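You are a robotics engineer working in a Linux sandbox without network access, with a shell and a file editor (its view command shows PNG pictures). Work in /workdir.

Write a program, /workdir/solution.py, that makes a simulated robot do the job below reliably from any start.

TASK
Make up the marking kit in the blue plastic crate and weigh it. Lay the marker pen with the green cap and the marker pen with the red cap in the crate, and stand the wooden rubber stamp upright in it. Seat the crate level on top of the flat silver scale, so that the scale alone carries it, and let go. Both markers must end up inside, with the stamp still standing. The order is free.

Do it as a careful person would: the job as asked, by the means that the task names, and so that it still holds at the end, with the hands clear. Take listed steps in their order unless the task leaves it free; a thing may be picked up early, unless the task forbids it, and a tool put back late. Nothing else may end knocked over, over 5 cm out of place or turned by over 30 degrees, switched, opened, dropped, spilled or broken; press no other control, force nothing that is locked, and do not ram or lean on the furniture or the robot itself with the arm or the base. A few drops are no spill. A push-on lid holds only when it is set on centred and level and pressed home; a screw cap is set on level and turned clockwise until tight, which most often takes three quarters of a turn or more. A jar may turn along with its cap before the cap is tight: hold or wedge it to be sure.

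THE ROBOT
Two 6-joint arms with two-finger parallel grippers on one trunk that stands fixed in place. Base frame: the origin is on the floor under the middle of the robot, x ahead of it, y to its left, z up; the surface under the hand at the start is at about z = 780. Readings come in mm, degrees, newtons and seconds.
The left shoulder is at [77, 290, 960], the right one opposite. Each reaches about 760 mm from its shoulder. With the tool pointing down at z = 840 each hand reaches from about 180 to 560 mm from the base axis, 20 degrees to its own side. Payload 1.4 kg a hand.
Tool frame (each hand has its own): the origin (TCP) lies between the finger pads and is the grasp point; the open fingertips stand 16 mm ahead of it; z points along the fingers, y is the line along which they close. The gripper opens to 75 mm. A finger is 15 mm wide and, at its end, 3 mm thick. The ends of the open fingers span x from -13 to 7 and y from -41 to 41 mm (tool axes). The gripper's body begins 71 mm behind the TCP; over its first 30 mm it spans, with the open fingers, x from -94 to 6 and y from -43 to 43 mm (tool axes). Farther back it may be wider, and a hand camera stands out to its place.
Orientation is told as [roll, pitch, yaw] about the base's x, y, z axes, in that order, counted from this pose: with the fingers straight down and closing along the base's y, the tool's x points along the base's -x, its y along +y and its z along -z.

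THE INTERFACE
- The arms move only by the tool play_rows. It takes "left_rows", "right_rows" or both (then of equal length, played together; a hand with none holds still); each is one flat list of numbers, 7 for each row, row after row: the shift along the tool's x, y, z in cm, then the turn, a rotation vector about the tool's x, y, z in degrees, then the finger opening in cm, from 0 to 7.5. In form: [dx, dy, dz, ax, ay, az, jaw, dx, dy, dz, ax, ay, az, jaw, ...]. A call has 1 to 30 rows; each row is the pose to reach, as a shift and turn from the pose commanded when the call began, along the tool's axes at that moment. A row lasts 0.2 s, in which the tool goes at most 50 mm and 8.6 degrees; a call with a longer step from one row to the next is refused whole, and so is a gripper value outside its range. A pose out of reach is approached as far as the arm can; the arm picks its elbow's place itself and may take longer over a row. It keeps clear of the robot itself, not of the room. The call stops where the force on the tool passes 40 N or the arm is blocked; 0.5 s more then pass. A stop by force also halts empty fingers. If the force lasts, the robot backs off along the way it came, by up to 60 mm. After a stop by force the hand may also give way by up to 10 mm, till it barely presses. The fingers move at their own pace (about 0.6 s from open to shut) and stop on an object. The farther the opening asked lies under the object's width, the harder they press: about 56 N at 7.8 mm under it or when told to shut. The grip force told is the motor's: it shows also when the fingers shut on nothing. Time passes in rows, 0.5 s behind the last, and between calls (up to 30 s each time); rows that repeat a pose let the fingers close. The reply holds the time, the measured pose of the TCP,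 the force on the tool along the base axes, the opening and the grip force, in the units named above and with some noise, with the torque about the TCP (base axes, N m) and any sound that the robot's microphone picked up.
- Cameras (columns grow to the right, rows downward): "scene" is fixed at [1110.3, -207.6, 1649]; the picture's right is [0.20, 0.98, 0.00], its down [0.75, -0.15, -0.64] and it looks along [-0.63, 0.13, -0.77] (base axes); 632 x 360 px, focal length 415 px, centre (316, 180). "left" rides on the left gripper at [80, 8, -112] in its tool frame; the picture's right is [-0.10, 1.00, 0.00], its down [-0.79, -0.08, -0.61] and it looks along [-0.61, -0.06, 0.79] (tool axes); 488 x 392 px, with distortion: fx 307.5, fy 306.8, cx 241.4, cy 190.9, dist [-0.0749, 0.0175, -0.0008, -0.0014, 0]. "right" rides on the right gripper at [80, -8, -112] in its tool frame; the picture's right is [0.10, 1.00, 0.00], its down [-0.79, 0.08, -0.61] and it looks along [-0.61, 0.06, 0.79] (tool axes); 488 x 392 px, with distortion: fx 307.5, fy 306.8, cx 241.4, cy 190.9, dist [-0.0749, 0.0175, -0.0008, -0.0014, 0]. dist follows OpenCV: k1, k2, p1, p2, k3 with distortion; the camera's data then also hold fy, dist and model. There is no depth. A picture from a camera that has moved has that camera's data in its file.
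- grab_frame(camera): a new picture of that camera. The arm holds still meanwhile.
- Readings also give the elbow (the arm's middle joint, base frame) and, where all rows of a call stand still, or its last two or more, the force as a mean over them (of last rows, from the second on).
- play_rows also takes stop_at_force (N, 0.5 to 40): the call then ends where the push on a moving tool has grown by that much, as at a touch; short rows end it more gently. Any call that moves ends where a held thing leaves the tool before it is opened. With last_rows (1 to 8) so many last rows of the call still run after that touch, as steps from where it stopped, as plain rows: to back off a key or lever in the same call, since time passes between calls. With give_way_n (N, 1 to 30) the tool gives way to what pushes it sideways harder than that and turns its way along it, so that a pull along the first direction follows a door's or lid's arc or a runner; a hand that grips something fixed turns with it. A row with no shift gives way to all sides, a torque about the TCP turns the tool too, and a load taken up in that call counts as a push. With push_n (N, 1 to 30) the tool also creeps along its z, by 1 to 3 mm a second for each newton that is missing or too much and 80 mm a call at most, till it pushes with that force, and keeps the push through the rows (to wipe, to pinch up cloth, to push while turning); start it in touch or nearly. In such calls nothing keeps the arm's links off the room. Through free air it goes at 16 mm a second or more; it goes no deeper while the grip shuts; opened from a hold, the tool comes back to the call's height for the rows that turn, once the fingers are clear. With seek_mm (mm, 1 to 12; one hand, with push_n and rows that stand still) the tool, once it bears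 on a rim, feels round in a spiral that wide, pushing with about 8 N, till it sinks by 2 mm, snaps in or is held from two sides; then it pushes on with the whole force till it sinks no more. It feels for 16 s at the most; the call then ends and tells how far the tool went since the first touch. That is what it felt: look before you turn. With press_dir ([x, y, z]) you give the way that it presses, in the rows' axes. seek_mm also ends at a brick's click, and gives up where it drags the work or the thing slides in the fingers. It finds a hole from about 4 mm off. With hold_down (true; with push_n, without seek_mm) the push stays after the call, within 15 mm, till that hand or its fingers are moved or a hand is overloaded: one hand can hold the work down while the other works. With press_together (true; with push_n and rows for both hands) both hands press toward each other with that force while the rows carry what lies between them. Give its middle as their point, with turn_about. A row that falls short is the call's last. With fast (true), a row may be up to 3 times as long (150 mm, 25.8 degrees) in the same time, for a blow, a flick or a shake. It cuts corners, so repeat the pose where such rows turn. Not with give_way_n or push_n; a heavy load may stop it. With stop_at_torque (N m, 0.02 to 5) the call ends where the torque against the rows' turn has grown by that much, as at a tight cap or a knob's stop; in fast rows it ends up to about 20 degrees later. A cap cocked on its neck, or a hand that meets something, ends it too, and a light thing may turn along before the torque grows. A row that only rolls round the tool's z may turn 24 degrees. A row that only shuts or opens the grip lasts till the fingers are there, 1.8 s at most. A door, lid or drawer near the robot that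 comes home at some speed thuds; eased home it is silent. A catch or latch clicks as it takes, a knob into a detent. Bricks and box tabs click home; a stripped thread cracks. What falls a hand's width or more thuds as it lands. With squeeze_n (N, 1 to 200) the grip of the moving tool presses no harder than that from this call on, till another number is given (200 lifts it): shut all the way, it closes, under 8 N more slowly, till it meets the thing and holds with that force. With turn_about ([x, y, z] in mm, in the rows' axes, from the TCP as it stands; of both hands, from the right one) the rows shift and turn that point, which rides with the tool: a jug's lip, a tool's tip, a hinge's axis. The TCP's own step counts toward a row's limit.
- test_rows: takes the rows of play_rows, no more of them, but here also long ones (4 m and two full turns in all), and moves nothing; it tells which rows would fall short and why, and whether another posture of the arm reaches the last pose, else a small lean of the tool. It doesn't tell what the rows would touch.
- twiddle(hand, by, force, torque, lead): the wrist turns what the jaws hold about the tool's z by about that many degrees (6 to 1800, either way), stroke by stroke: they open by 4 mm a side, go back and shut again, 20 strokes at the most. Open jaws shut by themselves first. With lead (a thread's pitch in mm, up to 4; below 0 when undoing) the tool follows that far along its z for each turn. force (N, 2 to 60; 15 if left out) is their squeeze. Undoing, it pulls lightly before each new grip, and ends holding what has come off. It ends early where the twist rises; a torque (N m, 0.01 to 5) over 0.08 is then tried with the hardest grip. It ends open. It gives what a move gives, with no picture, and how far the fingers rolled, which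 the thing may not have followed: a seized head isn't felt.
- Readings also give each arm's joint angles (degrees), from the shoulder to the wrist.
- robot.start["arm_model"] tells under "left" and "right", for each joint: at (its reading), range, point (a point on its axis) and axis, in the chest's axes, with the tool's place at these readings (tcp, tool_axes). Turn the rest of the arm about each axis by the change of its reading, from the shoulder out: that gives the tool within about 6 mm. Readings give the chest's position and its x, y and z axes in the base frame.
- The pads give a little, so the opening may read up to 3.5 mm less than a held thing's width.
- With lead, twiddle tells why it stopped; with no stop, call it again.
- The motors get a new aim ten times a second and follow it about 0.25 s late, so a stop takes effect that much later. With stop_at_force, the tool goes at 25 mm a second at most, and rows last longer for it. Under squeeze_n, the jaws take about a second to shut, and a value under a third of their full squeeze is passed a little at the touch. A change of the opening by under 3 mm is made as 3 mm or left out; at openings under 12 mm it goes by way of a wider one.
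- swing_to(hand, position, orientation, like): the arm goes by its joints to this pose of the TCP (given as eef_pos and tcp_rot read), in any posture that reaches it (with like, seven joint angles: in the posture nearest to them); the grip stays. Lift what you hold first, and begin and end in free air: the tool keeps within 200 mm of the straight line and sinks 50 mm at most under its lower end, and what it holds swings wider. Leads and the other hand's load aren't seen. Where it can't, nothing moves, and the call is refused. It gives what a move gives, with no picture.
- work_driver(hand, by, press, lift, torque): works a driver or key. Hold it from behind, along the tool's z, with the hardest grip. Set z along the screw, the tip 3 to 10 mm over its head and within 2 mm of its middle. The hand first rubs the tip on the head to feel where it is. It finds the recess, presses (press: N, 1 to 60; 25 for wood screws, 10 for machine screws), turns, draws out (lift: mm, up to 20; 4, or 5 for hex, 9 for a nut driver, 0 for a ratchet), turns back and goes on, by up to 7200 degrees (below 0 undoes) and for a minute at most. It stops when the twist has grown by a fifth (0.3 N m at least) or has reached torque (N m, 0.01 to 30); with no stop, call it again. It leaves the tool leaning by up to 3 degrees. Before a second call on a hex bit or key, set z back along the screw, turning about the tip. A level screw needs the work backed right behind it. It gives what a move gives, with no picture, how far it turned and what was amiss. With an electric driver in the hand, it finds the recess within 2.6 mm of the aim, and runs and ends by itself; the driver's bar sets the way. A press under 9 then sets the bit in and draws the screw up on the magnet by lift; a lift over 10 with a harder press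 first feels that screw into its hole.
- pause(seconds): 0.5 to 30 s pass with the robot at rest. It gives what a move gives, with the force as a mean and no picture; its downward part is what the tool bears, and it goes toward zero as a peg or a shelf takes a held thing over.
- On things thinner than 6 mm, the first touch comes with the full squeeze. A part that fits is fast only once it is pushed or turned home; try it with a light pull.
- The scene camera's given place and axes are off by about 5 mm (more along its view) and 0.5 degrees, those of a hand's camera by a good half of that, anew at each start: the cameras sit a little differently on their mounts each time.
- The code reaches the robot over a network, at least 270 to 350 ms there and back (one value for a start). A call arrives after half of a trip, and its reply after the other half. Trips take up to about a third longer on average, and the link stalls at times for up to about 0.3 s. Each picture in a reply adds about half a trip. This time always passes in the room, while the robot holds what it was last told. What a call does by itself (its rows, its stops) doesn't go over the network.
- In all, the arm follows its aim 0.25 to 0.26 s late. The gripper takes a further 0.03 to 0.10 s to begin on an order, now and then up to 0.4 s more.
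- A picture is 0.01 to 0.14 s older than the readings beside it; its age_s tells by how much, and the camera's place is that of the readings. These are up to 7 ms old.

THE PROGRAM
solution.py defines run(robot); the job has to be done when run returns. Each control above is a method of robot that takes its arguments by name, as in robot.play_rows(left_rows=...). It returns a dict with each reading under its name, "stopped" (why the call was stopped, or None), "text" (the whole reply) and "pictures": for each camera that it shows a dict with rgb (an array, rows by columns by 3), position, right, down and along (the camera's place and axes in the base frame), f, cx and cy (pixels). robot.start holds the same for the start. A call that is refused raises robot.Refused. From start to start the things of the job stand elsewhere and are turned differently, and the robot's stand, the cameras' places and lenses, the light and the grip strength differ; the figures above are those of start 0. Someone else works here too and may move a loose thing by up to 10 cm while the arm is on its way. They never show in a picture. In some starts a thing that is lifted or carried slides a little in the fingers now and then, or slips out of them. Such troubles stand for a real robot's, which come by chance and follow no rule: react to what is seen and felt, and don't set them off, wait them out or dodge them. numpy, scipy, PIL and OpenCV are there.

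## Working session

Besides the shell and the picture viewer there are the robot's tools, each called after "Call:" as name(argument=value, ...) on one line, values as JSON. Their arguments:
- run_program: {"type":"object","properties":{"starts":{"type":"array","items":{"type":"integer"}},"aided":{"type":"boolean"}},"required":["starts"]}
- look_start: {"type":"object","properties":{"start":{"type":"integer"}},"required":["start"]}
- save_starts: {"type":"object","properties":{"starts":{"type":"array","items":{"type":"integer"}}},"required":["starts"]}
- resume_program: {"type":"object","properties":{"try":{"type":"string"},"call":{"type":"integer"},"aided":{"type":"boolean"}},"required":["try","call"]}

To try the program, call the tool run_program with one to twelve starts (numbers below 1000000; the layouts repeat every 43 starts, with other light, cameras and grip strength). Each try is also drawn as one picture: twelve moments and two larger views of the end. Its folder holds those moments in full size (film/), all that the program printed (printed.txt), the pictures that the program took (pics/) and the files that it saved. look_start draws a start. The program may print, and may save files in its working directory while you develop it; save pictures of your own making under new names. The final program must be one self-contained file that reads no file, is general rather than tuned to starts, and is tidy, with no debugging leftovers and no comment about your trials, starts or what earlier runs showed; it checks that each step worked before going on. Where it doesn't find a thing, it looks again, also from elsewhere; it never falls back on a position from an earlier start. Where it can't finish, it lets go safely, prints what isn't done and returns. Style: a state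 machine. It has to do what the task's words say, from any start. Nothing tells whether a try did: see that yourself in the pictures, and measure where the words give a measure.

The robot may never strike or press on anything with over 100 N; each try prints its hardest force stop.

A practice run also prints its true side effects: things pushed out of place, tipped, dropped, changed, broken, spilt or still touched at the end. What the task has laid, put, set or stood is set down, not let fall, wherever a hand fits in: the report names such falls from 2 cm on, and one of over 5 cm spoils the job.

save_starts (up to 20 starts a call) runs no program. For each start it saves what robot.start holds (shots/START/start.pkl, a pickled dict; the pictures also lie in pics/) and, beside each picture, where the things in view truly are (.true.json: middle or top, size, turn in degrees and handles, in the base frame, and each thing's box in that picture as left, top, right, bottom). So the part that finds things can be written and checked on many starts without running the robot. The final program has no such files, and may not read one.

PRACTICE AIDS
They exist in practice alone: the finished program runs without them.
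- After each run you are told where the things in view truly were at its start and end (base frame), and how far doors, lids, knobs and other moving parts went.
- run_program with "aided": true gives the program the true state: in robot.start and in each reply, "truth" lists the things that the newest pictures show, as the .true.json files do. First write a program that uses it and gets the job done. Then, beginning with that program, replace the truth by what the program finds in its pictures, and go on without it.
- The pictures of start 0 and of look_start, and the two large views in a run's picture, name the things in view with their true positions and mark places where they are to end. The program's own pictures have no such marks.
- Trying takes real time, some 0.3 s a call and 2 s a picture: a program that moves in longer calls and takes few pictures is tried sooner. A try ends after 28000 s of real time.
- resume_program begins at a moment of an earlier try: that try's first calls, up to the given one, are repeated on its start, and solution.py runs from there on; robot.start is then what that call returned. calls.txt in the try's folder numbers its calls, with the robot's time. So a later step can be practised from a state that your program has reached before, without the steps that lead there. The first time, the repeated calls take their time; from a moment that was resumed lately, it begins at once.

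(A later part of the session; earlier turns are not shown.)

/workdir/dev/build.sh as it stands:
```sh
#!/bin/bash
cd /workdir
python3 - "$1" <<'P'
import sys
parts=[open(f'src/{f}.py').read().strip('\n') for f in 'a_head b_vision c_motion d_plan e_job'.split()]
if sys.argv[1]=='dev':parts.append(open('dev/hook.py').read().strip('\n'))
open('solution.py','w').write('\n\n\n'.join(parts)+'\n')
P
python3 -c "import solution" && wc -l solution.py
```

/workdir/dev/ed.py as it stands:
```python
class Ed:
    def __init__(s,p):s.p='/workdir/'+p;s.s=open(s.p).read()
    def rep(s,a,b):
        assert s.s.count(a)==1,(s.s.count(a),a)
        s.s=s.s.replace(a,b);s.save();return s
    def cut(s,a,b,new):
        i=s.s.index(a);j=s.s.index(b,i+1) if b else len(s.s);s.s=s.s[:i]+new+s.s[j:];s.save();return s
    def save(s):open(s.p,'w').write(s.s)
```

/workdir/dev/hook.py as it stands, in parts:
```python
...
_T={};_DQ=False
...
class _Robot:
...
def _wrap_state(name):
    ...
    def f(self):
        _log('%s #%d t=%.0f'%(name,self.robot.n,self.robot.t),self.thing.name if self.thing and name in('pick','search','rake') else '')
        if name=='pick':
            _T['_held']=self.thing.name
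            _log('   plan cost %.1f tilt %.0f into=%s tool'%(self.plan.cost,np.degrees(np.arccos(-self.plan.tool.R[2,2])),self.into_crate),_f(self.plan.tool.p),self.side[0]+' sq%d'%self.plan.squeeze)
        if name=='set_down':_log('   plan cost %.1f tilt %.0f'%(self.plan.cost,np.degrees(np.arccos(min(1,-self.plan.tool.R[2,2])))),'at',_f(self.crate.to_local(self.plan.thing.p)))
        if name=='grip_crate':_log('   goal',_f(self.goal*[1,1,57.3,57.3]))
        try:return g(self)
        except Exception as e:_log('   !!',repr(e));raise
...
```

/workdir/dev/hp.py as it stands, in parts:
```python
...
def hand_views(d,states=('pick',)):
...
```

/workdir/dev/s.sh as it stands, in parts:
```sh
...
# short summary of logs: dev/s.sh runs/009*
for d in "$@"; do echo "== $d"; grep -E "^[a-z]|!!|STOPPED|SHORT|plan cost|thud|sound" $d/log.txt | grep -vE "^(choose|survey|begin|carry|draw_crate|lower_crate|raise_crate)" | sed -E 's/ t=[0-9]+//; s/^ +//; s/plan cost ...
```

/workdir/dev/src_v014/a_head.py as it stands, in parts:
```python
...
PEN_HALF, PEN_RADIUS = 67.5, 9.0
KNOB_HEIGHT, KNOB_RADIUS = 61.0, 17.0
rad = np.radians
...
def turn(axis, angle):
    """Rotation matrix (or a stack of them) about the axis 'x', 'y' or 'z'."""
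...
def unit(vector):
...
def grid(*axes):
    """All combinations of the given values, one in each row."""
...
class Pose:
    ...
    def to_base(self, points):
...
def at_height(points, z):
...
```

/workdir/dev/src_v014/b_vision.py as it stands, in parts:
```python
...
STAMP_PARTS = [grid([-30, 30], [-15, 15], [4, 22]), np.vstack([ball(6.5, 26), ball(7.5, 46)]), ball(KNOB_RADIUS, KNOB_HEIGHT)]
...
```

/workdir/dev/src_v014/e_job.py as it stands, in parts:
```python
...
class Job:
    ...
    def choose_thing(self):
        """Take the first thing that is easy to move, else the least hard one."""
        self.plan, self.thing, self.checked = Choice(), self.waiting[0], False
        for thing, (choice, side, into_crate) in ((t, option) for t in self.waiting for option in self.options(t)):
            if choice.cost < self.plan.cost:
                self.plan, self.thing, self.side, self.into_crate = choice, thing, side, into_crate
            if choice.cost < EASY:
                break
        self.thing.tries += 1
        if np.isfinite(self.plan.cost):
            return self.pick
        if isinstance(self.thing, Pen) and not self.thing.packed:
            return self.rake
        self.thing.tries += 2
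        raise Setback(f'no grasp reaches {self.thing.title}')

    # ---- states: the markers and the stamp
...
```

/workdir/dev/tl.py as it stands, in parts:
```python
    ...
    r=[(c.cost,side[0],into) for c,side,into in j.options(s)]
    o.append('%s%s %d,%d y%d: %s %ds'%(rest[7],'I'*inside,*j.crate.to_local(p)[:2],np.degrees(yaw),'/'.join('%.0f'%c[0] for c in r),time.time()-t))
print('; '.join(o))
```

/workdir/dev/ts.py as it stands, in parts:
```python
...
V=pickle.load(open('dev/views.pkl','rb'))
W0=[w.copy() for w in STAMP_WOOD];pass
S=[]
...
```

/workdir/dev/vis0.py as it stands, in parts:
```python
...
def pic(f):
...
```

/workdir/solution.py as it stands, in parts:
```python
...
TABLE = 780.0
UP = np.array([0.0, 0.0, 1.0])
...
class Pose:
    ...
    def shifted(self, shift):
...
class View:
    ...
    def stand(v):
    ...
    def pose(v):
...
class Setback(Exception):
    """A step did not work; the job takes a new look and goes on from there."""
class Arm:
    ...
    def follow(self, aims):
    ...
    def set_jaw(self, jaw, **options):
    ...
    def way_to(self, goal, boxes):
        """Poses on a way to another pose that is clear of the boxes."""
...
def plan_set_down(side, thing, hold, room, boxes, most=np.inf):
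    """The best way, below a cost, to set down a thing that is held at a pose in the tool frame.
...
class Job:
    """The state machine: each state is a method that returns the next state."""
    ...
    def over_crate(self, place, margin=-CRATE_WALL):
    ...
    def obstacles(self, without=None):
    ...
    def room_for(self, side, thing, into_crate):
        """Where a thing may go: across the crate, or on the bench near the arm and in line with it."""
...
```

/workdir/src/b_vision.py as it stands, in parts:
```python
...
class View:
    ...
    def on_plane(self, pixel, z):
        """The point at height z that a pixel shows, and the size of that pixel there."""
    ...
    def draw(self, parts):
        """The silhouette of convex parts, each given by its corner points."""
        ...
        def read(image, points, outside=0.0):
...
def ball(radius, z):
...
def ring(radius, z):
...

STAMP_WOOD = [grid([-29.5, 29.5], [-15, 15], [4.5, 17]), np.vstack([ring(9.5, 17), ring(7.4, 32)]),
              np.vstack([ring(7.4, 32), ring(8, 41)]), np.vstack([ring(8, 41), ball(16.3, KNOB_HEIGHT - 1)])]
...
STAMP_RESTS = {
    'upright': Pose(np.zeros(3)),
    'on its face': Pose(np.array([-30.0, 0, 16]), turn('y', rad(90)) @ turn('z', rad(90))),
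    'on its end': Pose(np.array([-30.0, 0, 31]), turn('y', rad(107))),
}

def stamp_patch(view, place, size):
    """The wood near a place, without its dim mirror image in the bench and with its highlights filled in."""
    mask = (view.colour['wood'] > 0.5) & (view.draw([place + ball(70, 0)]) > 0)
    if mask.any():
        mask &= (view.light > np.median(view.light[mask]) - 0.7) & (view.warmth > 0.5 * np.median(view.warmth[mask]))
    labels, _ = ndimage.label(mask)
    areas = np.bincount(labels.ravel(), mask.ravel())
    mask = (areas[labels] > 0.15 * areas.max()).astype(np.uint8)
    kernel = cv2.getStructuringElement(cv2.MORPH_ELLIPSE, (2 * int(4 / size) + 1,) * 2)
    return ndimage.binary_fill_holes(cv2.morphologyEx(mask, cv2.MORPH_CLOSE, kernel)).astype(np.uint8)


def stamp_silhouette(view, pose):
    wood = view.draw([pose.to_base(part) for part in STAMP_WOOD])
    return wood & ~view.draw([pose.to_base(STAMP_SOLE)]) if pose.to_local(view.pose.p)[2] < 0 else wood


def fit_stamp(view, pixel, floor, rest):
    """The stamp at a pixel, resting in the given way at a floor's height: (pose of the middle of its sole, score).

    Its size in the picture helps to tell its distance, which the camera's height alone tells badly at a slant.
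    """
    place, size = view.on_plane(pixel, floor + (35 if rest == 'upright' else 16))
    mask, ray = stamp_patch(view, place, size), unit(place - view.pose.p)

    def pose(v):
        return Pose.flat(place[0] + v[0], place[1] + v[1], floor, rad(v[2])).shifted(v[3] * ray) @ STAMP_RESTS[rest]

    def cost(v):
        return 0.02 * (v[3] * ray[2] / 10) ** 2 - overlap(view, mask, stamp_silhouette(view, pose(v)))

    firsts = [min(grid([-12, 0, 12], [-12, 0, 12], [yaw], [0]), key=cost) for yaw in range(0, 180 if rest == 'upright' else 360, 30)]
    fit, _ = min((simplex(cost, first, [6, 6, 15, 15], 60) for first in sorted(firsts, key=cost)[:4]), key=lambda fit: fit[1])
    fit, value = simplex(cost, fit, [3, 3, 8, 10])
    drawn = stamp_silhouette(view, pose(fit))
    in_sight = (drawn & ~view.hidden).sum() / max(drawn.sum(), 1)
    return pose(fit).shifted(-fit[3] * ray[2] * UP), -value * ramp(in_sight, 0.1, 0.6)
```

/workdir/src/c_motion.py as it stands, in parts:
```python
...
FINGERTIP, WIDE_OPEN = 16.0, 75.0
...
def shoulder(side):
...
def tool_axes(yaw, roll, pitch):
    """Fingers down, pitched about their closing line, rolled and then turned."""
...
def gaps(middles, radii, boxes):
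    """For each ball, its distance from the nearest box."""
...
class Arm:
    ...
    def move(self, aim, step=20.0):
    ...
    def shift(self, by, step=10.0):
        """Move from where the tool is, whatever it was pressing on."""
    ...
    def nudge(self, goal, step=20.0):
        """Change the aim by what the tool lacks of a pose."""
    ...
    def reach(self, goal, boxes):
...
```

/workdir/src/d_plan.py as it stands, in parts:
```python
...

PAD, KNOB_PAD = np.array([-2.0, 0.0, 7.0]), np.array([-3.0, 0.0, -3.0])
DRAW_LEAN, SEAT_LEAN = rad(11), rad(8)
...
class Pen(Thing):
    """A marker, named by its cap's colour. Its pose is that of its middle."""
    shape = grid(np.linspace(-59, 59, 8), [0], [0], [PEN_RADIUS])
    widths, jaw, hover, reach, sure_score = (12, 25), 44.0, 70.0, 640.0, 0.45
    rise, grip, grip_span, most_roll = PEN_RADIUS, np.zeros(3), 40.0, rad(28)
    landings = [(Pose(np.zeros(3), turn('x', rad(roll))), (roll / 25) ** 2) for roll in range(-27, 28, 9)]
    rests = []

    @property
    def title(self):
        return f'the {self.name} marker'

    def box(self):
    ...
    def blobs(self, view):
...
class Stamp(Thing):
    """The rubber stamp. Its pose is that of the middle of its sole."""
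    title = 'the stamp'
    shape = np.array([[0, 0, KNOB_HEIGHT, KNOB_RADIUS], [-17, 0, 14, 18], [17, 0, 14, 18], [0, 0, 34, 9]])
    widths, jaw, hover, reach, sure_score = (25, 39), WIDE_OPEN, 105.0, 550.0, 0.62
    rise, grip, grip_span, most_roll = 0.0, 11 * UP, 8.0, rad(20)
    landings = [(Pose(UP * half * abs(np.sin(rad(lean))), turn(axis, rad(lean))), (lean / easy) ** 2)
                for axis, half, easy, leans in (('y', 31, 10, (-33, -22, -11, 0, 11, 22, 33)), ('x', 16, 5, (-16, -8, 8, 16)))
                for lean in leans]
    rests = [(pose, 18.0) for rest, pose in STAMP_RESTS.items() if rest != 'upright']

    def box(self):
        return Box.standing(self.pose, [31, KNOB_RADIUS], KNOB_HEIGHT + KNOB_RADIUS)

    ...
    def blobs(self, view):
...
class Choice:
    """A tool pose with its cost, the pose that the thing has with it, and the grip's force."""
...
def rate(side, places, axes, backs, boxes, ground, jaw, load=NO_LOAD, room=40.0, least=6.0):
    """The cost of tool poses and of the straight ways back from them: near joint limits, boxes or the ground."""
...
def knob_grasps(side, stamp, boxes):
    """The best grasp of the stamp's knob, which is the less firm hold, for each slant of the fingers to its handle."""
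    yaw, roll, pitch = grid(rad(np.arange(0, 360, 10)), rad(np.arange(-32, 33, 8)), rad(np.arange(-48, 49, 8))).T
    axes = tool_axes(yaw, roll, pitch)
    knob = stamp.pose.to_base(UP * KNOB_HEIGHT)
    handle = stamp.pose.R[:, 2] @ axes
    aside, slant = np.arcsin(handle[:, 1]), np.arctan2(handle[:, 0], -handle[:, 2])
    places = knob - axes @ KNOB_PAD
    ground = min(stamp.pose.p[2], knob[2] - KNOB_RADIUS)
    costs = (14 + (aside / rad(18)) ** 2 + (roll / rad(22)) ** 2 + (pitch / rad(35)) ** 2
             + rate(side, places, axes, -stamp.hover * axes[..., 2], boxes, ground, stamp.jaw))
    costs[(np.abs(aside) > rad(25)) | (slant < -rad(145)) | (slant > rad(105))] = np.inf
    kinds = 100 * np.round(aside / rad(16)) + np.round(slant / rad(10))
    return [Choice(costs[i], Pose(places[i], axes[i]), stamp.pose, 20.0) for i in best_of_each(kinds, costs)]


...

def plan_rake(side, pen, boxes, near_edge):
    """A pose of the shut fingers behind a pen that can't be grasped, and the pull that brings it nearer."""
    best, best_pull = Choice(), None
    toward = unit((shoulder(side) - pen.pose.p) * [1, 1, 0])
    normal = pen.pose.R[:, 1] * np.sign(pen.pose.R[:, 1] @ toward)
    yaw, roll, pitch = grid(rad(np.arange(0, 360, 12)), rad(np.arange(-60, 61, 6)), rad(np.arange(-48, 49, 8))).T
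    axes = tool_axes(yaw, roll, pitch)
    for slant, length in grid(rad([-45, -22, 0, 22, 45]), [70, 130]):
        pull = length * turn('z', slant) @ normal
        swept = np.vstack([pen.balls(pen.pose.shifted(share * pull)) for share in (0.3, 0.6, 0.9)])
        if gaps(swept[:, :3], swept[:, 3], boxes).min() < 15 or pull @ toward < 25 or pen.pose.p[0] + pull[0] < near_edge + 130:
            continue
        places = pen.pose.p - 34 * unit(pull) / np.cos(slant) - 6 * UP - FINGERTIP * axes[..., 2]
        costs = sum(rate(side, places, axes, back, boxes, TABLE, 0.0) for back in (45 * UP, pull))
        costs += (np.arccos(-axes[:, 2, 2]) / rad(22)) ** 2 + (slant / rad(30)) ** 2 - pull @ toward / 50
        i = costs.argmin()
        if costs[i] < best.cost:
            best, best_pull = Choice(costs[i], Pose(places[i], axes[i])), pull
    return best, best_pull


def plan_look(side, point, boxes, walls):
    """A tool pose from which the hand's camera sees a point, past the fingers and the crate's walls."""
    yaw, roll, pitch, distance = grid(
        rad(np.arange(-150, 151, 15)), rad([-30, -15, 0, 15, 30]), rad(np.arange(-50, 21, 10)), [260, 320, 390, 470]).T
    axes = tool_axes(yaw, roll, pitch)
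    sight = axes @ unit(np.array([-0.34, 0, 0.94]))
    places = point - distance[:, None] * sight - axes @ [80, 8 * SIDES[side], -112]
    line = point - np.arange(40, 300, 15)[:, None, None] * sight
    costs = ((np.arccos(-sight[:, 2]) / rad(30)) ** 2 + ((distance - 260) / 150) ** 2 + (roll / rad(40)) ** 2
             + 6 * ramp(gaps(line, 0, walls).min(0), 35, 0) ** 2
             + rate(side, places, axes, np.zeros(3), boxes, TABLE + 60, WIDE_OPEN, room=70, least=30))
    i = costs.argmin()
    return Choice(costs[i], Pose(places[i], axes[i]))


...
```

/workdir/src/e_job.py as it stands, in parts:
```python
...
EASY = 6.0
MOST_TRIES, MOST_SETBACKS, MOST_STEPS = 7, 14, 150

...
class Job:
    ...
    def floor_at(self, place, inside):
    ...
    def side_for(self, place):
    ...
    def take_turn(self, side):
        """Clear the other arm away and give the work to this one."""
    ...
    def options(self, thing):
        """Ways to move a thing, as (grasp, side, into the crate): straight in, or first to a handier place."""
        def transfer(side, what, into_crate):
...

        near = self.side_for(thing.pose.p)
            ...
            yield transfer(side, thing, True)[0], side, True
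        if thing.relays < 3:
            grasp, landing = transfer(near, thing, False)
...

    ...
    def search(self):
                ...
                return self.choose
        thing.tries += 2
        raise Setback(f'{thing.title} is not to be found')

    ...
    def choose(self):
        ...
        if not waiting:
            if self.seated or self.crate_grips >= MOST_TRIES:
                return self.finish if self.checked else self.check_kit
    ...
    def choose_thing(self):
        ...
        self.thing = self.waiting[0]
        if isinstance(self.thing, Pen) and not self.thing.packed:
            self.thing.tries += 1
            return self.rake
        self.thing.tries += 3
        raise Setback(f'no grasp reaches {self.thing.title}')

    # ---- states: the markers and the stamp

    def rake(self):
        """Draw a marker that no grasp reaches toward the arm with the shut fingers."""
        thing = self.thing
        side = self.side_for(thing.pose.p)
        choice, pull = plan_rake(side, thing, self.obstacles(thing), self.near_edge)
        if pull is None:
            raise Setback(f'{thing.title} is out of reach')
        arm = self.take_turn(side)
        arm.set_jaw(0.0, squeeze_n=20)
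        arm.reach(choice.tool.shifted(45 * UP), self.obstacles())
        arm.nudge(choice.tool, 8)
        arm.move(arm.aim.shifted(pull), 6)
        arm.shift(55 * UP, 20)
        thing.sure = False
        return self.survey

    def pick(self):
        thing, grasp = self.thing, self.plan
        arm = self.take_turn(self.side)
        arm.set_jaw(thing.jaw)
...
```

```bash
cd /workdir; cat > dev/exp2.py <<'P'

class Drop(Job):
    dropped=False
    def carry(self):
        if self.dropped:return Job.carry(self)
        self.dropped=True;arm=self.arm
        rng=np.random.default_rng(int(abs(self.stand[1])*7+self.stand[0]))
        plan=plan_set_down(arm.side,self.thing,self.hold,self.room_for(arm.side,self.thing,True),self.obstacles())
        way=arm.way_to(plan.tool.shifted(40*UP),self.obstacles())
        inside=int(self.stand[0])%2
        ok=[i for i,p in enumerate(way) if p.p[2]>TABLE+110 and (self.over_crate(p.p,-50) if inside else not self.over_crate(p.p,25))]
        if not ok:ok=[len(way)//2]
        arm.follow(way[:ok[0 if inside else len(ok)//2]+1])
        arm.set_jaw(50.);arm.set_jaw(0.)
        print('dropped at',arm.pose.p.round())
        raise Setback('forced drop')
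    def choose(self):
        if not self.waiting:return self.finish
        return Job.choose(self)
def run(robot):
    job=Drop(_Robot(robot));job.things=job.things[2:];job.run();print(_T['stamp'].get('tilt'),job.robot.n)
P
dev/build.sh dev; cat dev/exp2.py >> solution.py
```

```text
1581 solution.py
```

Call:
run_program(starts=[21,22,24,11,14,19], aided=true)

```text
start 21: the program ran to its end; ended at 276 s after 109 calls; force stops 0; side effects: none; picture: runs/018_start21/film.png
truly, at the start (base frame, mm): marker pen middle [332.0, -247.0, 789.0], turned 105.0 degrees; route crate top [521.0, 137.0, 792.0], turned -179.0 degrees; marker pen middle [550.0, 334.0, 789.0], turned 0.0 degrees; rubber stamp middle [482.0, 406.0, 819.0], turned -12.0 degrees; plastic crate middle [521.0, 137.0, 865.0], turned -179.0 degrees; kitchen scale middle [604.0, -215.0, 789.0], turned 98.0 degrees
truly, at the end (base frame, mm): marker pen middle [332.0, -247.0, 789.0], turned 105.0 degrees; route crate top [522.0, 136.0, 792.0], turned -179.0 degrees; marker pen middle [550.0, 334.0, 789.0], turned 0.0 degrees; rubber stamp middle [542.0, 176.0, 831.0], turned 30.0 degrees; plastic crate middle [522.0, 136.0, 865.0], turned -179.0 degrees; kitchen scale middle [604.0, -215.0, 789.0], turned 98.0 degrees
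truly, parts that move: printer lid turns from 0 (shut) to 105 (open) degrees: -0 at the start, -0 to -0 on the way, -0 at the end; kitchen scale tare button slides from 0 (shut) to 2 (open) mm: -0 at the start, -0 to -0 on the way, -0 at the end; print key slides from 0 (shut) to 3 (open) mm: -0 at the start, -0 to -0 on the way, -0 at the end
dropped at [ 492.  244. 1057.]
Setback in carry: forced drop
Not done: the crate is not seated on the scale
0 109

start 22: the program ran to its end; ended at 62 s after 29 calls; force stops 0; side effects: stamp tipped; stamp was dropped, not set down; rubber stamp was let fall 17 cm into its place; picture: runs/018_start22/film.png
truly, at the start (base frame, mm): marker pen middle [366.0, -344.0, 789.0], turned 103.0 degrees; route crate top [477.0, 33.0, 792.0], turned -1.0 degrees; marker pen middle [550.0, 263.0, 789.0], turned 0.0 degrees; rubber stamp middle [436.0, 243.0, 819.0], turned 176.0 degrees; plastic crate middle [477.0, 33.0, 865.0], turned -1.0 degrees; kitchen scale middle [563.0, -283.0, 789.0], turned -176.0 degrees; kitchen scale tare button middle [489.0, -198.0, 799.0], slid to -0.0 (shut 0.0, open 2.0)
truly, at the end (base frame, mm): marker pen middle [366.0, -344.0, 789.0], turned 103.0 degrees; route crate top [477.0, 33.0, 792.0], turned -1.0 degrees; marker pen middle [549.0, 308.0, 788.0], turned 3.0 degrees; rubber stamp middle [549.0, 240.0, 796.0], turned 142.0 degrees; plastic crate middle [477.0, 33.0, 865.0], turned -1.0 degrees; kitchen scale middle [563.0, -283.0, 789.0], turned -176.0 degrees; kitchen scale tare button middle [489.0, -198.0, 799.0], slid to -0.0 (shut 0.0, open 2.0)
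truly, parts that move: kitchen scale tare button slides from 0 (shut) to 2 (open) mm: -0 at the start, -0 to -0 on the way, -0 at the end; left charging contact slides from 0 (shut) to 2 (open) mm: -0 at the start, -0 to -0 on the way, -0 at the end; print key slides from 0 (shut) to 3 (open) mm: -0 at the start, -0 to -0 on the way, -0 at the end; printer lid turns from 0 (shut) to 105 (open) degrees: -0 at the start, -0 to -0 on the way, -0 at the end
dropped at [449. 255. 978.]
Setback in carry: forced drop
Setback in choose_thing: no grasp reaches the stamp
Setback in choose_thing: no grasp reaches the stamp
Not done: the stamp is not in the crate as it should be; the crate is not seated on the scale
89 29

start 24: the program ran to its end; ended at 169 s after 67 calls; force stops 0; side effects: stamp tipped; stamp was dropped, not set down; rubber stamp was let fall 5 cm into its place; picture: runs/018_start24/film.png
truly, at the start (base frame, mm): marker pen middle [282.0, -292.0, 789.0], turned -88.0 degrees; route crate top [467.0, 38.0, 792.0], turned 177.0 degrees; marker pen middle [571.0, 301.0, 789.0], turned -95.0 degrees; rubber stamp middle [285.0, 317.0, 819.0], turned -157.0 degrees; plastic crate middle [467.0, 38.0, 865.0], turned 177.0 degrees; kitchen scale middle [505.0, -285.0, 789.0], turned -87.0 degrees; kitchen scale tare button middle [418.0, -357.0, 799.0], slid to -0.0 (shut 0.0, open 2.0)
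truly, at the end (base frame, mm): marker pen middle [282.0, -292.0, 789.0], turned -88.0 degrees; route crate top [485.0, 17.0, 792.0], turned 177.0 degrees; marker pen middle [571.0, 301.0, 789.0], turned -95.0 degrees; rubber stamp middle [577.0, -51.0, 808.0], turned 1.0 degrees; plastic crate middle [485.0, 17.0, 865.0], turned 177.0 degrees; kitchen scale middle [505.0, -285.0, 789.0], turned -87.0 degrees; kitchen scale tare button middle [418.0, -357.0, 799.0], slid to -0.0 (shut 0.0, open 2.0)
truly, parts that move: kitchen scale tare button slides from 0 (shut) to 2 (open) mm: -0 at the start, -0 to -0 on the way, -0 at the end
dropped at [ 458.  134. 1060.]
Setback in carry: forced drop
Setback in pick: the fingers did not get the stamp (16 mm)
Setback in carry: the left arm was stopped: stopped in row 6 (left hand): the held thing left the tool; the commanded pose is now the measured one
Setback in choose_thing: no grasp reaches the stamp
Setback in choose_thing: no grasp reaches the stamp
Not done: the stamp is not in the crate as it should be; the crate is not seated on the scale
89 67

start 11: the program ran to its end; ended at 274 s after 96 calls; force stops 0; side effects: stamp tipped; picture: runs/018_start11/film.png
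truly, at the start (base frame, mm): marker pen middle [340.0, -309.0, 789.0], turned -90.0 degrees; route crate top [510.0, -39.0, 792.0], turned 0.0 degrees; marker pen middle [574.0, 185.0, 789.0], turned 7.0 degrees; rubber stamp middle [510.0, 270.0, 819.0], turned -179.0 degrees; plastic crate middle [510.0, -39.0, 865.0], turned 0.0 degrees; kitchen scale middle [501.0, -342.0, 789.0], turned 13.0 degrees; kitchen scale tare button middle [588.0, -414.0, 799.0], slid to -0.0 (shut 0.0, open 2.0)
truly, at the end (base frame, mm): marker pen middle [340.0, -309.0, 789.0], turned -90.0 degrees; route crate top [510.0, -39.0, 792.0], turned 0.0 degrees; marker pen middle [597.0, 130.0, 790.0], turned 14.0 degrees; rubber stamp middle [403.0, 191.0, 796.0], turned -173.0 degrees; plastic crate middle [510.0, -39.0, 865.0], turned 0.0 degrees; kitchen scale middle [501.0, -342.0, 789.0], turned 13.0 degrees
truly, parts that move: kitchen scale tare button slides from 0 (shut) to 2 (open) mm: -0 at the start, -0 to -0 on the way, -0 at the end; print key slides from 0 (shut) to 3 (open) mm: -0 at the start, -0 to -0 on the way, -0 at the end; printer lid turns from 0 (shut) to 105 (open) degrees: -0 at the start, -0 to -0 on the way, -0 at the end
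dropped at [517. 205. 962.]
Setback in carry: forced drop
Setback in pick: the fingers did not get the stamp (19 mm)
Setback in pick: the fingers did not get the stamp (0 mm)
Not done: the stamp is not in the crate as it should be; the crate is not seated on the scale
89 96

start 14: the program ran to its end; ended at 124 s after 54 calls; force stops 0; side effects: stamp tipped; stamp was dropped, not set down; rubber stamp was let fall 18 cm into its place; picture: runs/018_start14/film.png
truly, at the start (base frame, mm): marker pen middle [385.0, -304.0, 789.0], turned -7.0 degrees; route crate top [608.0, -50.0, 792.0], turned 0.0 degrees; marker pen middle [568.0, 190.0, 789.0], turned -111.0 degrees; rubber stamp middle [424.0, 305.0, 819.0], turned -172.0 degrees; plastic crate middle [608.0, -50.0, 865.0], turned 0.0 degrees; kitchen scale middle [608.0, -320.0, 789.0], turned 90.0 degrees
truly, at the end (base frame, mm): marker pen middle [385.0, -304.0, 789.0], turned -7.0 degrees; marker pen middle [625.0, 200.0, 790.0], turned -176.0 degrees; rubber stamp middle [636.0, 201.0, 805.0], turned 0.0 degrees; plastic crate middle [504.0, 5.0, 865.0], turned -2.0 degrees; kitchen scale middle [608.0, -320.0, 789.0], turned 90.0 degrees
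truly, parts that move: kitchen scale tare button slides from 0 (shut) to 2 (open) mm: -0 at the start, -0 to -0 on the way, -0 at the end; print key slides from 0 (shut) to 3 (open) mm: -0 at the start, -0 to -0 on the way, -0 at the end
dropped at [476. 248. 960.]
Setback in carry: forced drop
Setback in choose_thing: no grasp reaches the stamp
Setback in choose_thing: no grasp reaches the stamp
Not done: the stamp is not in the crate as it should be; the crate is not seated on the scale
72 54

start 19: the program ran to its end; ended at 62 s after 29 calls; force stops 0; side effects: stamp tipped; stamp was dropped, not set down; rubber stamp was let fall 18 cm into its place; picture: runs/018_start19/film.png
truly, at the start (base frame, mm): marker pen middle [379.0, -278.0, 789.0], turned 110.0 degrees; route crate top [577.0, 97.0, 792.0], turned -1.0 degrees; marker pen middle [623.0, 287.0, 789.0], turned -13.0 degrees; rubber stamp middle [438.0, 328.0, 819.0], turned 26.0 degrees; plastic crate middle [577.0, 97.0, 865.0], turned -1.0 degrees; kitchen scale middle [556.0, -245.0, 789.0], turned -86.0 degrees; kitchen scale tare button middle [470.0, -319.0, 799.0], slid to -0.0 (shut 0.0, open 2.0)
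truly, at the end (base frame, mm): marker pen middle [379.0, -278.0, 789.0], turned 110.0 degrees; route crate top [577.0, 97.0, 792.0], turned -1.0 degrees; marker pen middle [626.0, 312.0, 788.0], turned 1.0 degrees; rubber stamp middle [603.0, 317.0, 805.0], turned 179.0 degrees; plastic crate middle [577.0, 97.0, 865.0], turned -1.0 degrees; kitchen scale middle [556.0, -245.0, 789.0], turned -86.0 degrees; kitchen scale tare button middle [470.0, -319.0, 799.0], slid to -0.0 (shut 0.0, open 2.0)
truly, parts that move: kitchen scale tare button slides from 0 (shut) to 2 (open) mm: -0 at the start, -0 to -0 on the way, -0 at the end
dropped at [438. 321. 977.]
Setback in carry: forced drop
Setback in choose_thing: no grasp reaches the stamp
Setback in choose_thing: no grasp reaches the stamp
Not done: the stamp is not in the crate as it should be; the crate is not seated on the scale
72 29
```

```bash
cd /workdir; for s in 11 24 21; do echo == $s; sed -n '/^recover/,$p' runs/018_start$s/log.txt | grep -E "^pick|plan cost|spot stamp|n=4 at .* w ([0-3]?[0-9]\.)|!!" | sed -E 's/ +/ /g; s/plan cost/c/; s/spot stamp//; s/ t=[0-9]+ stamp//; s/off.*\] F/F/; s/into=False tool/R/; s/ err \[[^]]*\] -?[0-9]+//; s/true //' | cut -c1-90 | tr '\n' ';' | cut -c1-2300; echo; done
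```

```text
== 11
  0.50 [531 281 811] yaw -133 up -0.3 | [567 305 796] tilt 89;  0.69 [519 284 796] yaw 105 up 0.0 | [567 305 796] tilt 89;pick #27; c 63.3 tilt 43 R [576 301 792] l sq20;  0.68 [521 283 796] yaw 105 up 0.0 | [567 305 796] tilt 89;  0.64 [525 292 796] yaw 106 up 0.0 | [567 305 796] tilt 89; #39 l n=4 at [582 302 795] F [0 -0 0] w 30.7; c 22.3 tilt 43 at [-73 358 16];  0.79 [442 327 796] yaw -16 up 0.0 | [436 274 796] tilt 89;  0.38 [476 263 796] yaw -97 up 0.0 | [436 274 796] tilt 89;pick #49; c 20.8 tilt 43 R [426 267 792] l sq20;  0.77 [430 297 796] yaw -15 up 0.0 | [436 274 796] tilt 89;  0.78 [436 300 796] yaw -14 up 0.0 | [436 274 796] tilt 89; #61 l n=4 at [420 232 793] F [-1 1 -0] w 18.6; !! Setback('the fingers did not get the stamp (19 mm)');  0.41 [456 226 811] yaw -58 up -0.3 | [444 281 796] tilt 89;pick #67; c 25.1 tilt 39 R [421 239 792] l sq20;  0.75 [425 308 796] yaw 7 up 0.0 | [444 281 796] tilt 89;pick #70; c 28.3 tilt 11 R [433 251 793] l sq20;  0.69 [433 313 796] yaw 7 up 0.0 | [444 281 796] tilt 89;  0.68 [435 317 796] yaw 7 up 0.0 | [444 281 796] tilt 89; #83 l n=4 at [444 260 800] F [0 0 0] w 0.0; !! Setback('the fingers did not get the stamp (0 mm)');  0.00 | [403 191 796] tilt 89;pick #88; c 27.1 tilt 8 R [442 260 793] l sq20;  0.64 [378 214 811] yaw 105 up -0.3 | [403 191 796] tilt 89;pick #91; c 58.6 tilt 43 R [392 158 789] l sq20;  0.70 [405 247 796] yaw 3 up 0.0 | [403 191 796] tilt 89;

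== 24
  0.55 [615 -28 808] yaw -71 up 0.0 IN | [577 -36 808] tilt 89;  0.92 [631 -29 808] yaw -79 up 0.0 IN | [577 -36 808] tilt 89;pick #24; c 24.0 tilt 46 into=True tool [571 -43 804] l sq20;  0.96 [622 -40 808] yaw -74 up 0.0 IN | [577 -36 808] tilt 89;  0.94 [619 -36 808] yaw -75 up 0.0 IN | [577 -36 808] tilt 89; #38 l n=4 at [577 -60 825] F [0 1 1] w 15.5; !! Setback('the fingers did not get the stamp (16 mm)');pick #44; c 24.4 tilt 39 into=True tool [572 -43 804] l sq20;  0.95 [628 -64 808] yaw -79 up 0.0 IN | [583 -57 808] tilt 89;  0.95 [625 -64 808] yaw -80 up 0.0 IN | [584 -59 808] tilt 89; #56 l n=4 at [571 -84 826] F [-5 3 -1] w 28.1; !! Setback('the left arm was stopped: stopped in row 6 (left hand): the held thing left t;  0.65 [580 -9 808] yaw -1 up 0.0 IN | [577 -51 808] tilt 89; !! Setback('no grasp reaches the stamp'); !! Setback('no grasp reaches the stamp');

== 21
  0.51 [632 225 823] yaw 44 up -0.3 IN | [627 173 808] tilt 89;  0.87 [580 166 808] yaw 91 up 0.0 IN | [627 173 808] tilt 89;pick #24; c 54.3 tilt 40 R [641 167 804] l sq20;  0.87 [570 169 808] yaw 93 up 0.0 IN | [627 173 808] tilt 89;  0.85 [569 170 808] yaw 93 up 0.0 IN | [627 173 808] tilt 89; #33 l n=4 at [633 169 807] F [-4 2 -1] w 30.5; c 23.7 tilt 40 at [-125 327 16];  0.84 [386 483 796] yaw 25 up 0.0 | [416 423 796] tilt 89;  0.73 [394 471 811] yaw 110 up -0.3 | [416 423 796] tilt 89;pick #43; c 28.9 tilt 11 R [412 419 791] l sq20;  0.90 [399 462 796] yaw 25 up 0.0 | [416 423 796] tilt 89;pick #46; c 49.0 tilt 11 R [426 404 793] l sq20;  0.91 [401 462 796] yaw 26 up 0.0 | [416 423 796] tilt 89;  0.90 [401 463 796] yaw 26 up 0.0 | [416 423 796] tilt 89; #59 l n=4 at [432 410 801] F [0 -0 1] w 30.0; c 18.6 tilt 11 at [-82 278 16];  0.95 [429 428 796] yaw -71 up 0.0 | [392 419 796] tilt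 89;  0.79 [426 442 796] yaw -71 up 0.0 | [392 419 796] tilt 89;pick #69; c 16.9 tilt 32 R [367 423 792] l sq20;  0.95 [420 431 796] yaw -70 up 0.0 | [392 419 796] tilt 89;  0.93 [422 431 796] yaw -70 up 0.0 | [392 419 796] tilt 89; #78 l n=4 at [357 407 796] F [-1 -0 1] w 30.2; c 1.2 tilt 58 at [-110 330 0];  0.94 [398 487 780] yaw 41 up 1.0 | [417 466 819] tilt 0;  0.74 [407 474 780] yaw 35 up 1.0 | [417 466 819] tilt 0;pick #88; c 1.1 tilt 23 into=True tool [403 472 797] l sq40;  0.96 [409 464 780] yaw 41 up 1.0 | [417 466 819] tilt 0;  0.97 [410 463 780] yaw 43 up 1.0 | [417 466 819] tilt 0; #97 l n=4 at [406 457 798] F [0 -0 1] w 29.2; c 0.6 tilt 23 at [20 20 12];  0.92 [537 166 792] yaw 30 up 1.0 IN | [542 176 831] tilt 0;
```

```bash
cd /workdir; cat > dev/ov.py <<'P'
# overlay of stamp fits: dev/ov.py RUN n0 n1 ... (index into pick views), -1 etc
import sys
exec(open('dev/hp.py').read())
H=[h for h in hand_views(sys.argv[1],('pick','search','set_down')) if h['name']=='stamp']
ims=[]
for i in sys.argv[2:]:
    h=H[int(i)];v=h['view'];floor=780 if h['true'][2] in(796,805,819) else 792
    px=min(v.blobs('wood',120,9000),key=lambda p:np.linalg.norm(v.on_plane(p,floor+20)[0]-h['true']))
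    r={k:fit_stamp(v,px,floor,k) for k in STAMP_RESTS};p=max(r.values(),key=lambda f:f[1])[0];print(h['file'],[round(f[1],2) for f in r.values()])
    rgb=pic(h['file'])['rgb'].copy();dr=stamp_silhouette(v,p);m=stamp_patch(v,*v.on_plane(px,floor+16))
    cx,cy=px.astype(int)
    crop=lambda a:np.pad(a,((100,100),(100,100))+((0,0),)*(a.ndim-2))[cy:cy+200,cx:cx+200]
    ims.append(np.vstack([crop(rgb),np.dstack([crop(m)*255,crop(dr)*255,crop(v.hidden)*200]).astype(np.uint8)]))
cv2.imwrite('dev/v.png',np.hstack(ims)[...,::-1])
P
python3 dev/ov.py runs/018_start11 -10 -8 -7 -6 -5 -3
```

```text
runs/018_start11/pics/041_left.png [np.float64(0.41), np.float64(0.71), np.float64(0.48)]
runs/018_start11/pics/062_left.png [np.float64(0.41), np.float64(0.77), np.float64(0.45)]
runs/018_start11/pics/070_left.png [np.float64(0.45), np.float64(0.8), np.float64(0.62)]
runs/018_start11/pics/073_left.png [np.float64(0.38), np.float64(0.82), np.float64(0.63)]
runs/018_start11/pics/093_left.png [np.float64(0.4), np.float64(0.77), np.float64(0.65)]
runs/018_start11/pics/101_left.png [np.float64(0.55), np.float64(0.68), np.float64(0.61)]
```

View /workdir/dev/v.png

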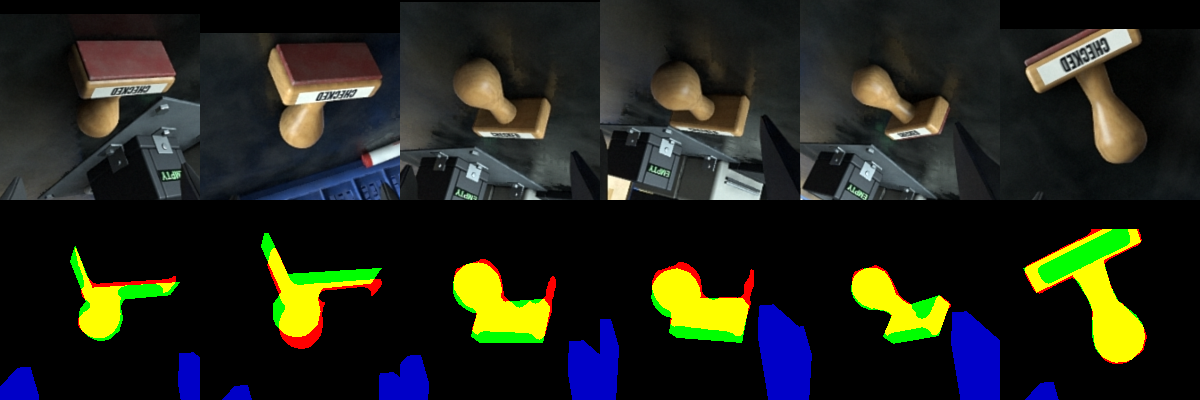

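```bash
cd /workdir; python3 - <<'P'
import sys;sys.path.insert(0,'dev')
from ed import Ed
e=Ed('src/b_vision.py')
e.cut('STAMP_WOOD = ','STAMP_RESTS','''STAMP_PARTS = [grid([-29.5, 29.5], [-15, 15], [2.5, 17]), np.vstack([ring(9.5, 17), ring(7.4, 32)]),
               np.vstack([ring(7.4, 32), ring(8, 41)]), np.vstack([ring(8, 41), ball(16.3, KNOB_HEIGHT - 1)])]
''')
e.cut('def stamp_patch','def fit_stamp','''def stamp_patch(view, place, size):
    """The stamp's wood, sole, label and highlights near a place, without its dim mirror image in the bench."""
    near = view.draw([place + ball(70, 0)]) > 0
    wood = near & (view.colour['wood'] > 0.5)
    if not wood.any():
        return wood.astype(np.uint8)
    light, warmth = view.light - np.median(view.light[wood]), view.warmth / np.median(view.warmth[wood])
    warm = near & (view.colour['wood'] + view.colour['red'] > 0.5) & (light > -0.7) & (warmth > 0.5) & (wood | (warmth < 1.3))
    labels, _ = ndimage.label(warm)
    areas = np.bincount(labels.ravel(), (warm & wood).ravel())
    mask = (areas[labels] > 0.15 * areas.max()).astype(np.uint8)
    if mask.any():
        hull = cv2.fillConvexPoly(np.zeros_like(mask), cv2.convexHull(cv2.findNonZero(mask)), 1)
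        mask |= hull & (light > 0) & (view.colour['blue'] < 0.3)
    kernel = cv2.getStructuringElement(cv2.MORPH_ELLIPSE, (2 * int(4 / size) + 1,) * 2)
    return ndimage.binary_fill_holes(cv2.morphologyEx(mask, cv2.MORPH_CLOSE, kernel)).astype(np.uint8)


def stamp_silhouette(view, pose):
    return view.draw([pose.to_base(part) for part in STAMP_PARTS])


''')
P
sed -i 's/W0=\[w.copy() for w in STAMP_WOOD\];//' dev/ts.py; python3 dev/ts.py | cut -c1-1200; python3 dev/ov.py runs/018_start11 -10 -8 -7 -6 -5 -3 | sed 's/np.float64//g'
```

```text
3 173 -3 3 92; 6 168 4 -4 95; 6 218 -4 4 90; 6 212 3 -3 95; 6 182 -5 5 91; 8 215 -4 4 94; 8 254 1 -1 96; 9 216 2 -2 97; 11 182 -5 5 94; 12 213 -3 3 88; 12 218 -3 3 94; 13 216 0 0 95; 15 179 0 0 95; 17 168 -2 2 88; 25 171 -1 1 94; 26 217 -1 1 94; 38 221 -4 3 95; 39 219 -1 0 97; 40 210 7 -5 93; 41 174 0 0 97; 42 208 7 -5 91; 43 182 -5 3 95; 45 168 10 -7 93; 45 218 1 -1 94; 46 215 2 -1 94; 46 211 0 0 96; 49 197 8 -5 95; 50 228 -1 1 91; 50 183 5 -3 94; 50 171 0 0 96; 53 169 5 -3 93; 53 173 -2 1 92; 54 209 2 -1 96; 54 209 1 -1 96; 54 224 -3 2 94; 54 210 2 -1 96; 55 210 2 -1 96; 55 208 2 -1 96; 56 217 2 -1 96; 56 216 16 -8 91; 56 231 -4 2 92; 57 217 17 -9 91; 57 152 8 -4 93; 59 187 0 0 93; 60 180 -3 1 93; 60 171 5 -2 95; 60 173 5 -2 95; 60 220 18 -9 83; 61 172 5 -2 95; 61 173 4 -2 95; 61 173 5 -2 95; 61 174 5 -2 95; 62 205 18 -8 83; 62 155 23 -10 90; 63 238 17 -7 84; 63 156 23 -10 90; 63 242 17 -7 84; 64 235 19 -8 83; 64 232 17 -7 83; 66 219 21 -8 83; 66 205 15 -6 83; 66 209 17 -7 83; 66 205 12 -4 49; 67 197 13 -5 84; 69 144 22 -8 83
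runs/018_start11/pics/041_left.png [(0.46), (0.92), (0.6)]
runs/018_start11/pics/062_left.png [(0.45), (0.63), (0.55)]
runs/018_start11/pics/070_left.png [(0.46), (0.85), (0.66)]
runs/018_start11/pics/073_left.png [(0.51), (0.84), (0.65)]
runs/018_start11/pics/093_left.png [(0.39), (0.82), (0.67)]
runs/018_start11/pics/101_left.png [(0.49), (0.95), (0.67)]
```

View /workdir/dev/v.png

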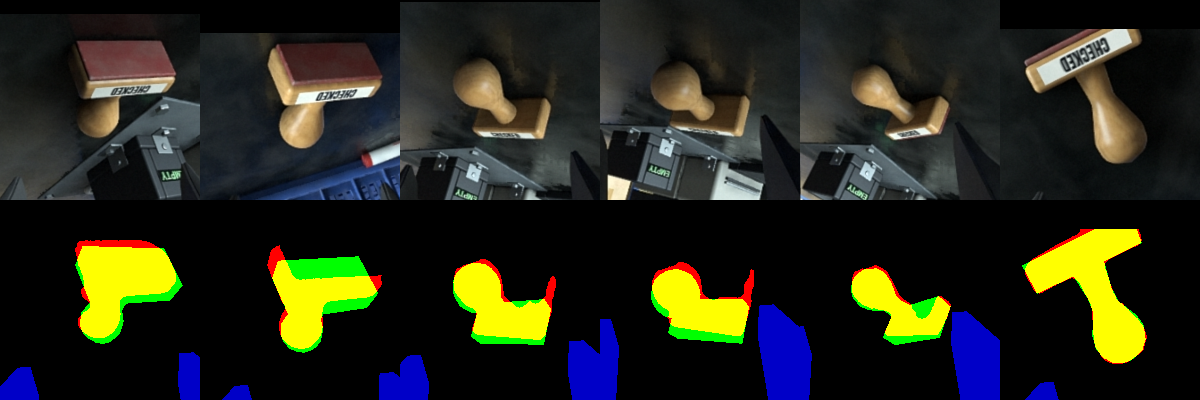

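```bash
cd /workdir; python3 - <<'P'
import sys;sys.path.insert(0,'dev')
from ed import Ed
e=Ed('src/b_vision.py')
e.rep('''    warm = near & (view.colour['wood'] + view.colour['red'] > 0.5) & (light > -0.7) & (warmth > 0.5) & (wood | (warmth < 1.3))
''','''    sole = near & (view.colour['wood'] + view.colour['red'] > 0.5) & (warmth < 1.3)
    warm = (warmth > 0.5) & np.where(wood, light > -0.7, sole & (light > -1.1))
''')
e=Ed('src/d_plan.py')
e.cut('def plan_rake','def plan_look','''def plan_rake(side, thing, floor, boxes, near_edge):
    """A pose of the shut fingers behind a thing that can't be grasped, and the push that brings it nearer or frees it."""
    balls = thing.balls(thing.pose)
    centres, radii = balls[:, :3], balls[:, 3]
    middle = centres.mean(0)

    def awkwardness(push):
        distance = np.linalg.norm((middle + push - shoulder(side))[:2])
        return (max(distance - 430, 0) / 90) ** 2 + (max(60 - gaps(centres + push, radii, boxes).min(), 0) / 25) ** 2

    best, best_push = Choice(), None
    yaw, roll, pitch = grid(rad(np.arange(0, 360, 15)), rad(np.arange(-60, 61, 6)), rad(np.arange(-48, 49, 8))).T
    axes = tool_axes(yaw, roll, pitch)
    free = min(gaps(centres, radii, boxes).min() - 1, 15)
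    for heading, length in grid(rad(np.arange(0, 360, 22.5)), [70, 130]):
        along, across, _ = turn('z', heading).T
        push = length * along
        if (gaps(centres + np.multiply.outer([0.3, 0.6, 1], push)[:, None], radii, boxes).min() < free
                or awkwardness(push) > awkwardness(0) - 0.3 or middle[0] + push[0] < min(near_edge + 100, middle[0])):
            continue
        in_line = np.abs((centres - middle) @ across) < radii + 10
        extent = ((middle - centres) @ along + radii)[in_line].max()
        places = at_height((middle - (extent + 24) * along)[:2], floor + thing.rake_height) - FINGERTIP * axes[..., 2]
        costs = sum(rate(side, places, axes, back, boxes, floor, 0.0) for back in (45 * UP, push))
        costs += (np.arccos(-axes[:, 2, 2]) / rad(22)) ** 2 + (extent / 28) ** 2 + awkwardness(push)
        i = costs.argmin()
        if costs[i] < best.cost:
            best, best_push = Choice(costs[i], Pose(places[i], axes[i])), push
    return best, best_push


''')
e.rep("rise, grip, grip_span, most_roll = PEN_RADIUS, np.zeros(3), 40.0, rad(28)","rise, rake_height, grip, grip_span, most_roll = PEN_RADIUS, 3.0, np.zeros(3), 40.0, rad(28)")
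e.rep("rise, grip, grip_span, most_roll = 0.0, 11 * UP","rise, rake_height, grip, grip_span, most_roll = 0.0, 7.0, 11 * UP")
e.rep("places = knob - axes @ KNOB_PAD","places = knob - 6 * stamp.pose.R[:, 2] - axes @ KNOB_PAD")
e.rep("boxes, ground, stamp.jaw))","boxes, ground, stamp.jaw, least=13))")
e.rep("np.array([-3.0, 0.0, -3.0])","np.array([-3.0, 0.0, 1.0])")
e=Ed('src/e_job.py')
e.rep('''        if isinstance(self.thing, Pen) and not self.thing.packed:
            self.thing.tries += 1
            return self.rake
        self.thing.tries += 3
        raise Setback(f'no grasp reaches {self.thing.title}')
''','''        self.thing.tries += 2
        return self.rake
''')
e.cut('    def rake(self)','    def pick(self)','''    def rake(self):
        """Push a thing that no grasp reaches to a handier place with the shut fingers."""
        thing = self.thing
        side, floor = self.side_for(thing.pose.p), self.floor_at(thing.pose.p, thing.in_crate is not None)
        choice, push = plan_rake(side, thing, floor, self.obstacles(thing), self.near_edge)
        if push is None:
            thing.tries += 4
            raise Setback(f'{thing.title} is out of reach')
        arm = self.take_turn(side)
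        arm.set_jaw(0.0, squeeze_n=20)
        arm.reach(choice.tool.shifted(45 * UP), self.obstacles())
        arm.nudge(choice.tool, 8)
        thing.pose, thing.sure = thing.pose.shifted(0.7 * push), False
        arm.move(arm.aim.shifted(push), 6)
        arm.shift(55 * UP - 10 * unit(push), 20)
        thing.in_crate = None
        return self.survey

''')
e.rep("MOST_TRIES, MOST_SETBACKS, MOST_STEPS = 7, 14, 150","MOST_TRIES, MOST_RELAYS, MOST_GRIPS, MOST_SETBACKS, MOST_STEPS = 14, 4, 7, 16, 220")
e.rep("if thing.relays < 3:","if thing.relays < MOST_RELAYS:")
e.rep("self.crate_grips >= MOST_TRIES","self.crate_grips >= MOST_GRIPS")
e.rep("        thing.tries += 2\n        raise Setback(f'{thing.title} is not to be found')","        thing.tries += 5\n        raise Setback(f'{thing.title} is not to be found')")
P
dev/build.sh; cat >> dev/tl.py <<'P'
P
sed -i "s|^    o.append('%s%s|    if all(np.isinf(c[0]) for c in r):\n        c,push=plan_rake('left',s,p[2],j.obstacles(s),j.near_edge);o.append('RAKE %.0f %s'%(c.cost,push if push is None else push[:2].round()))\n&|" dev/tl.py; (python3 dev/tl.py 0 16 & python3 dev/tl.py 1 16; wait) | tr ';' '\n' | grep -A1 RAKE | grep -v "^--" | tr '\n' ';'
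```

```text
1504 solution.py
 RAKE 12 [70.  0.]; fI 2,77 y-70: inf/inf 3s; RAKE 27 [ 49. -49.]; eI 16,27 y-85: inf/inf 6s; RAKE inf None; fI 58,76 y40: inf/inf 0s; RAKE 12 [-65.  27.]; fI 109,45 y32: inf/inf 0s; RAKE 12 [-27. -65.]; eI 114,80 y138: inf/inf 4s; RAKE inf None; fI 102,12 y82: inf/inf 0s; RAKE inf None; fI -34,71 y9: inf/inf 0s; RAKE 12 [-65. -27.]; eI 109,89 y-51: inf/inf 3s; RAKE 26 [-49.  49.]; fI 106,14 y-58: inf/inf 0s; RAKE 10 [-70.   0.]; fI 23,91 y0: inf/inf 1s; RAKE 26 [-27. -65.]; eI 129,90 y-14: inf/inf 1s;
```

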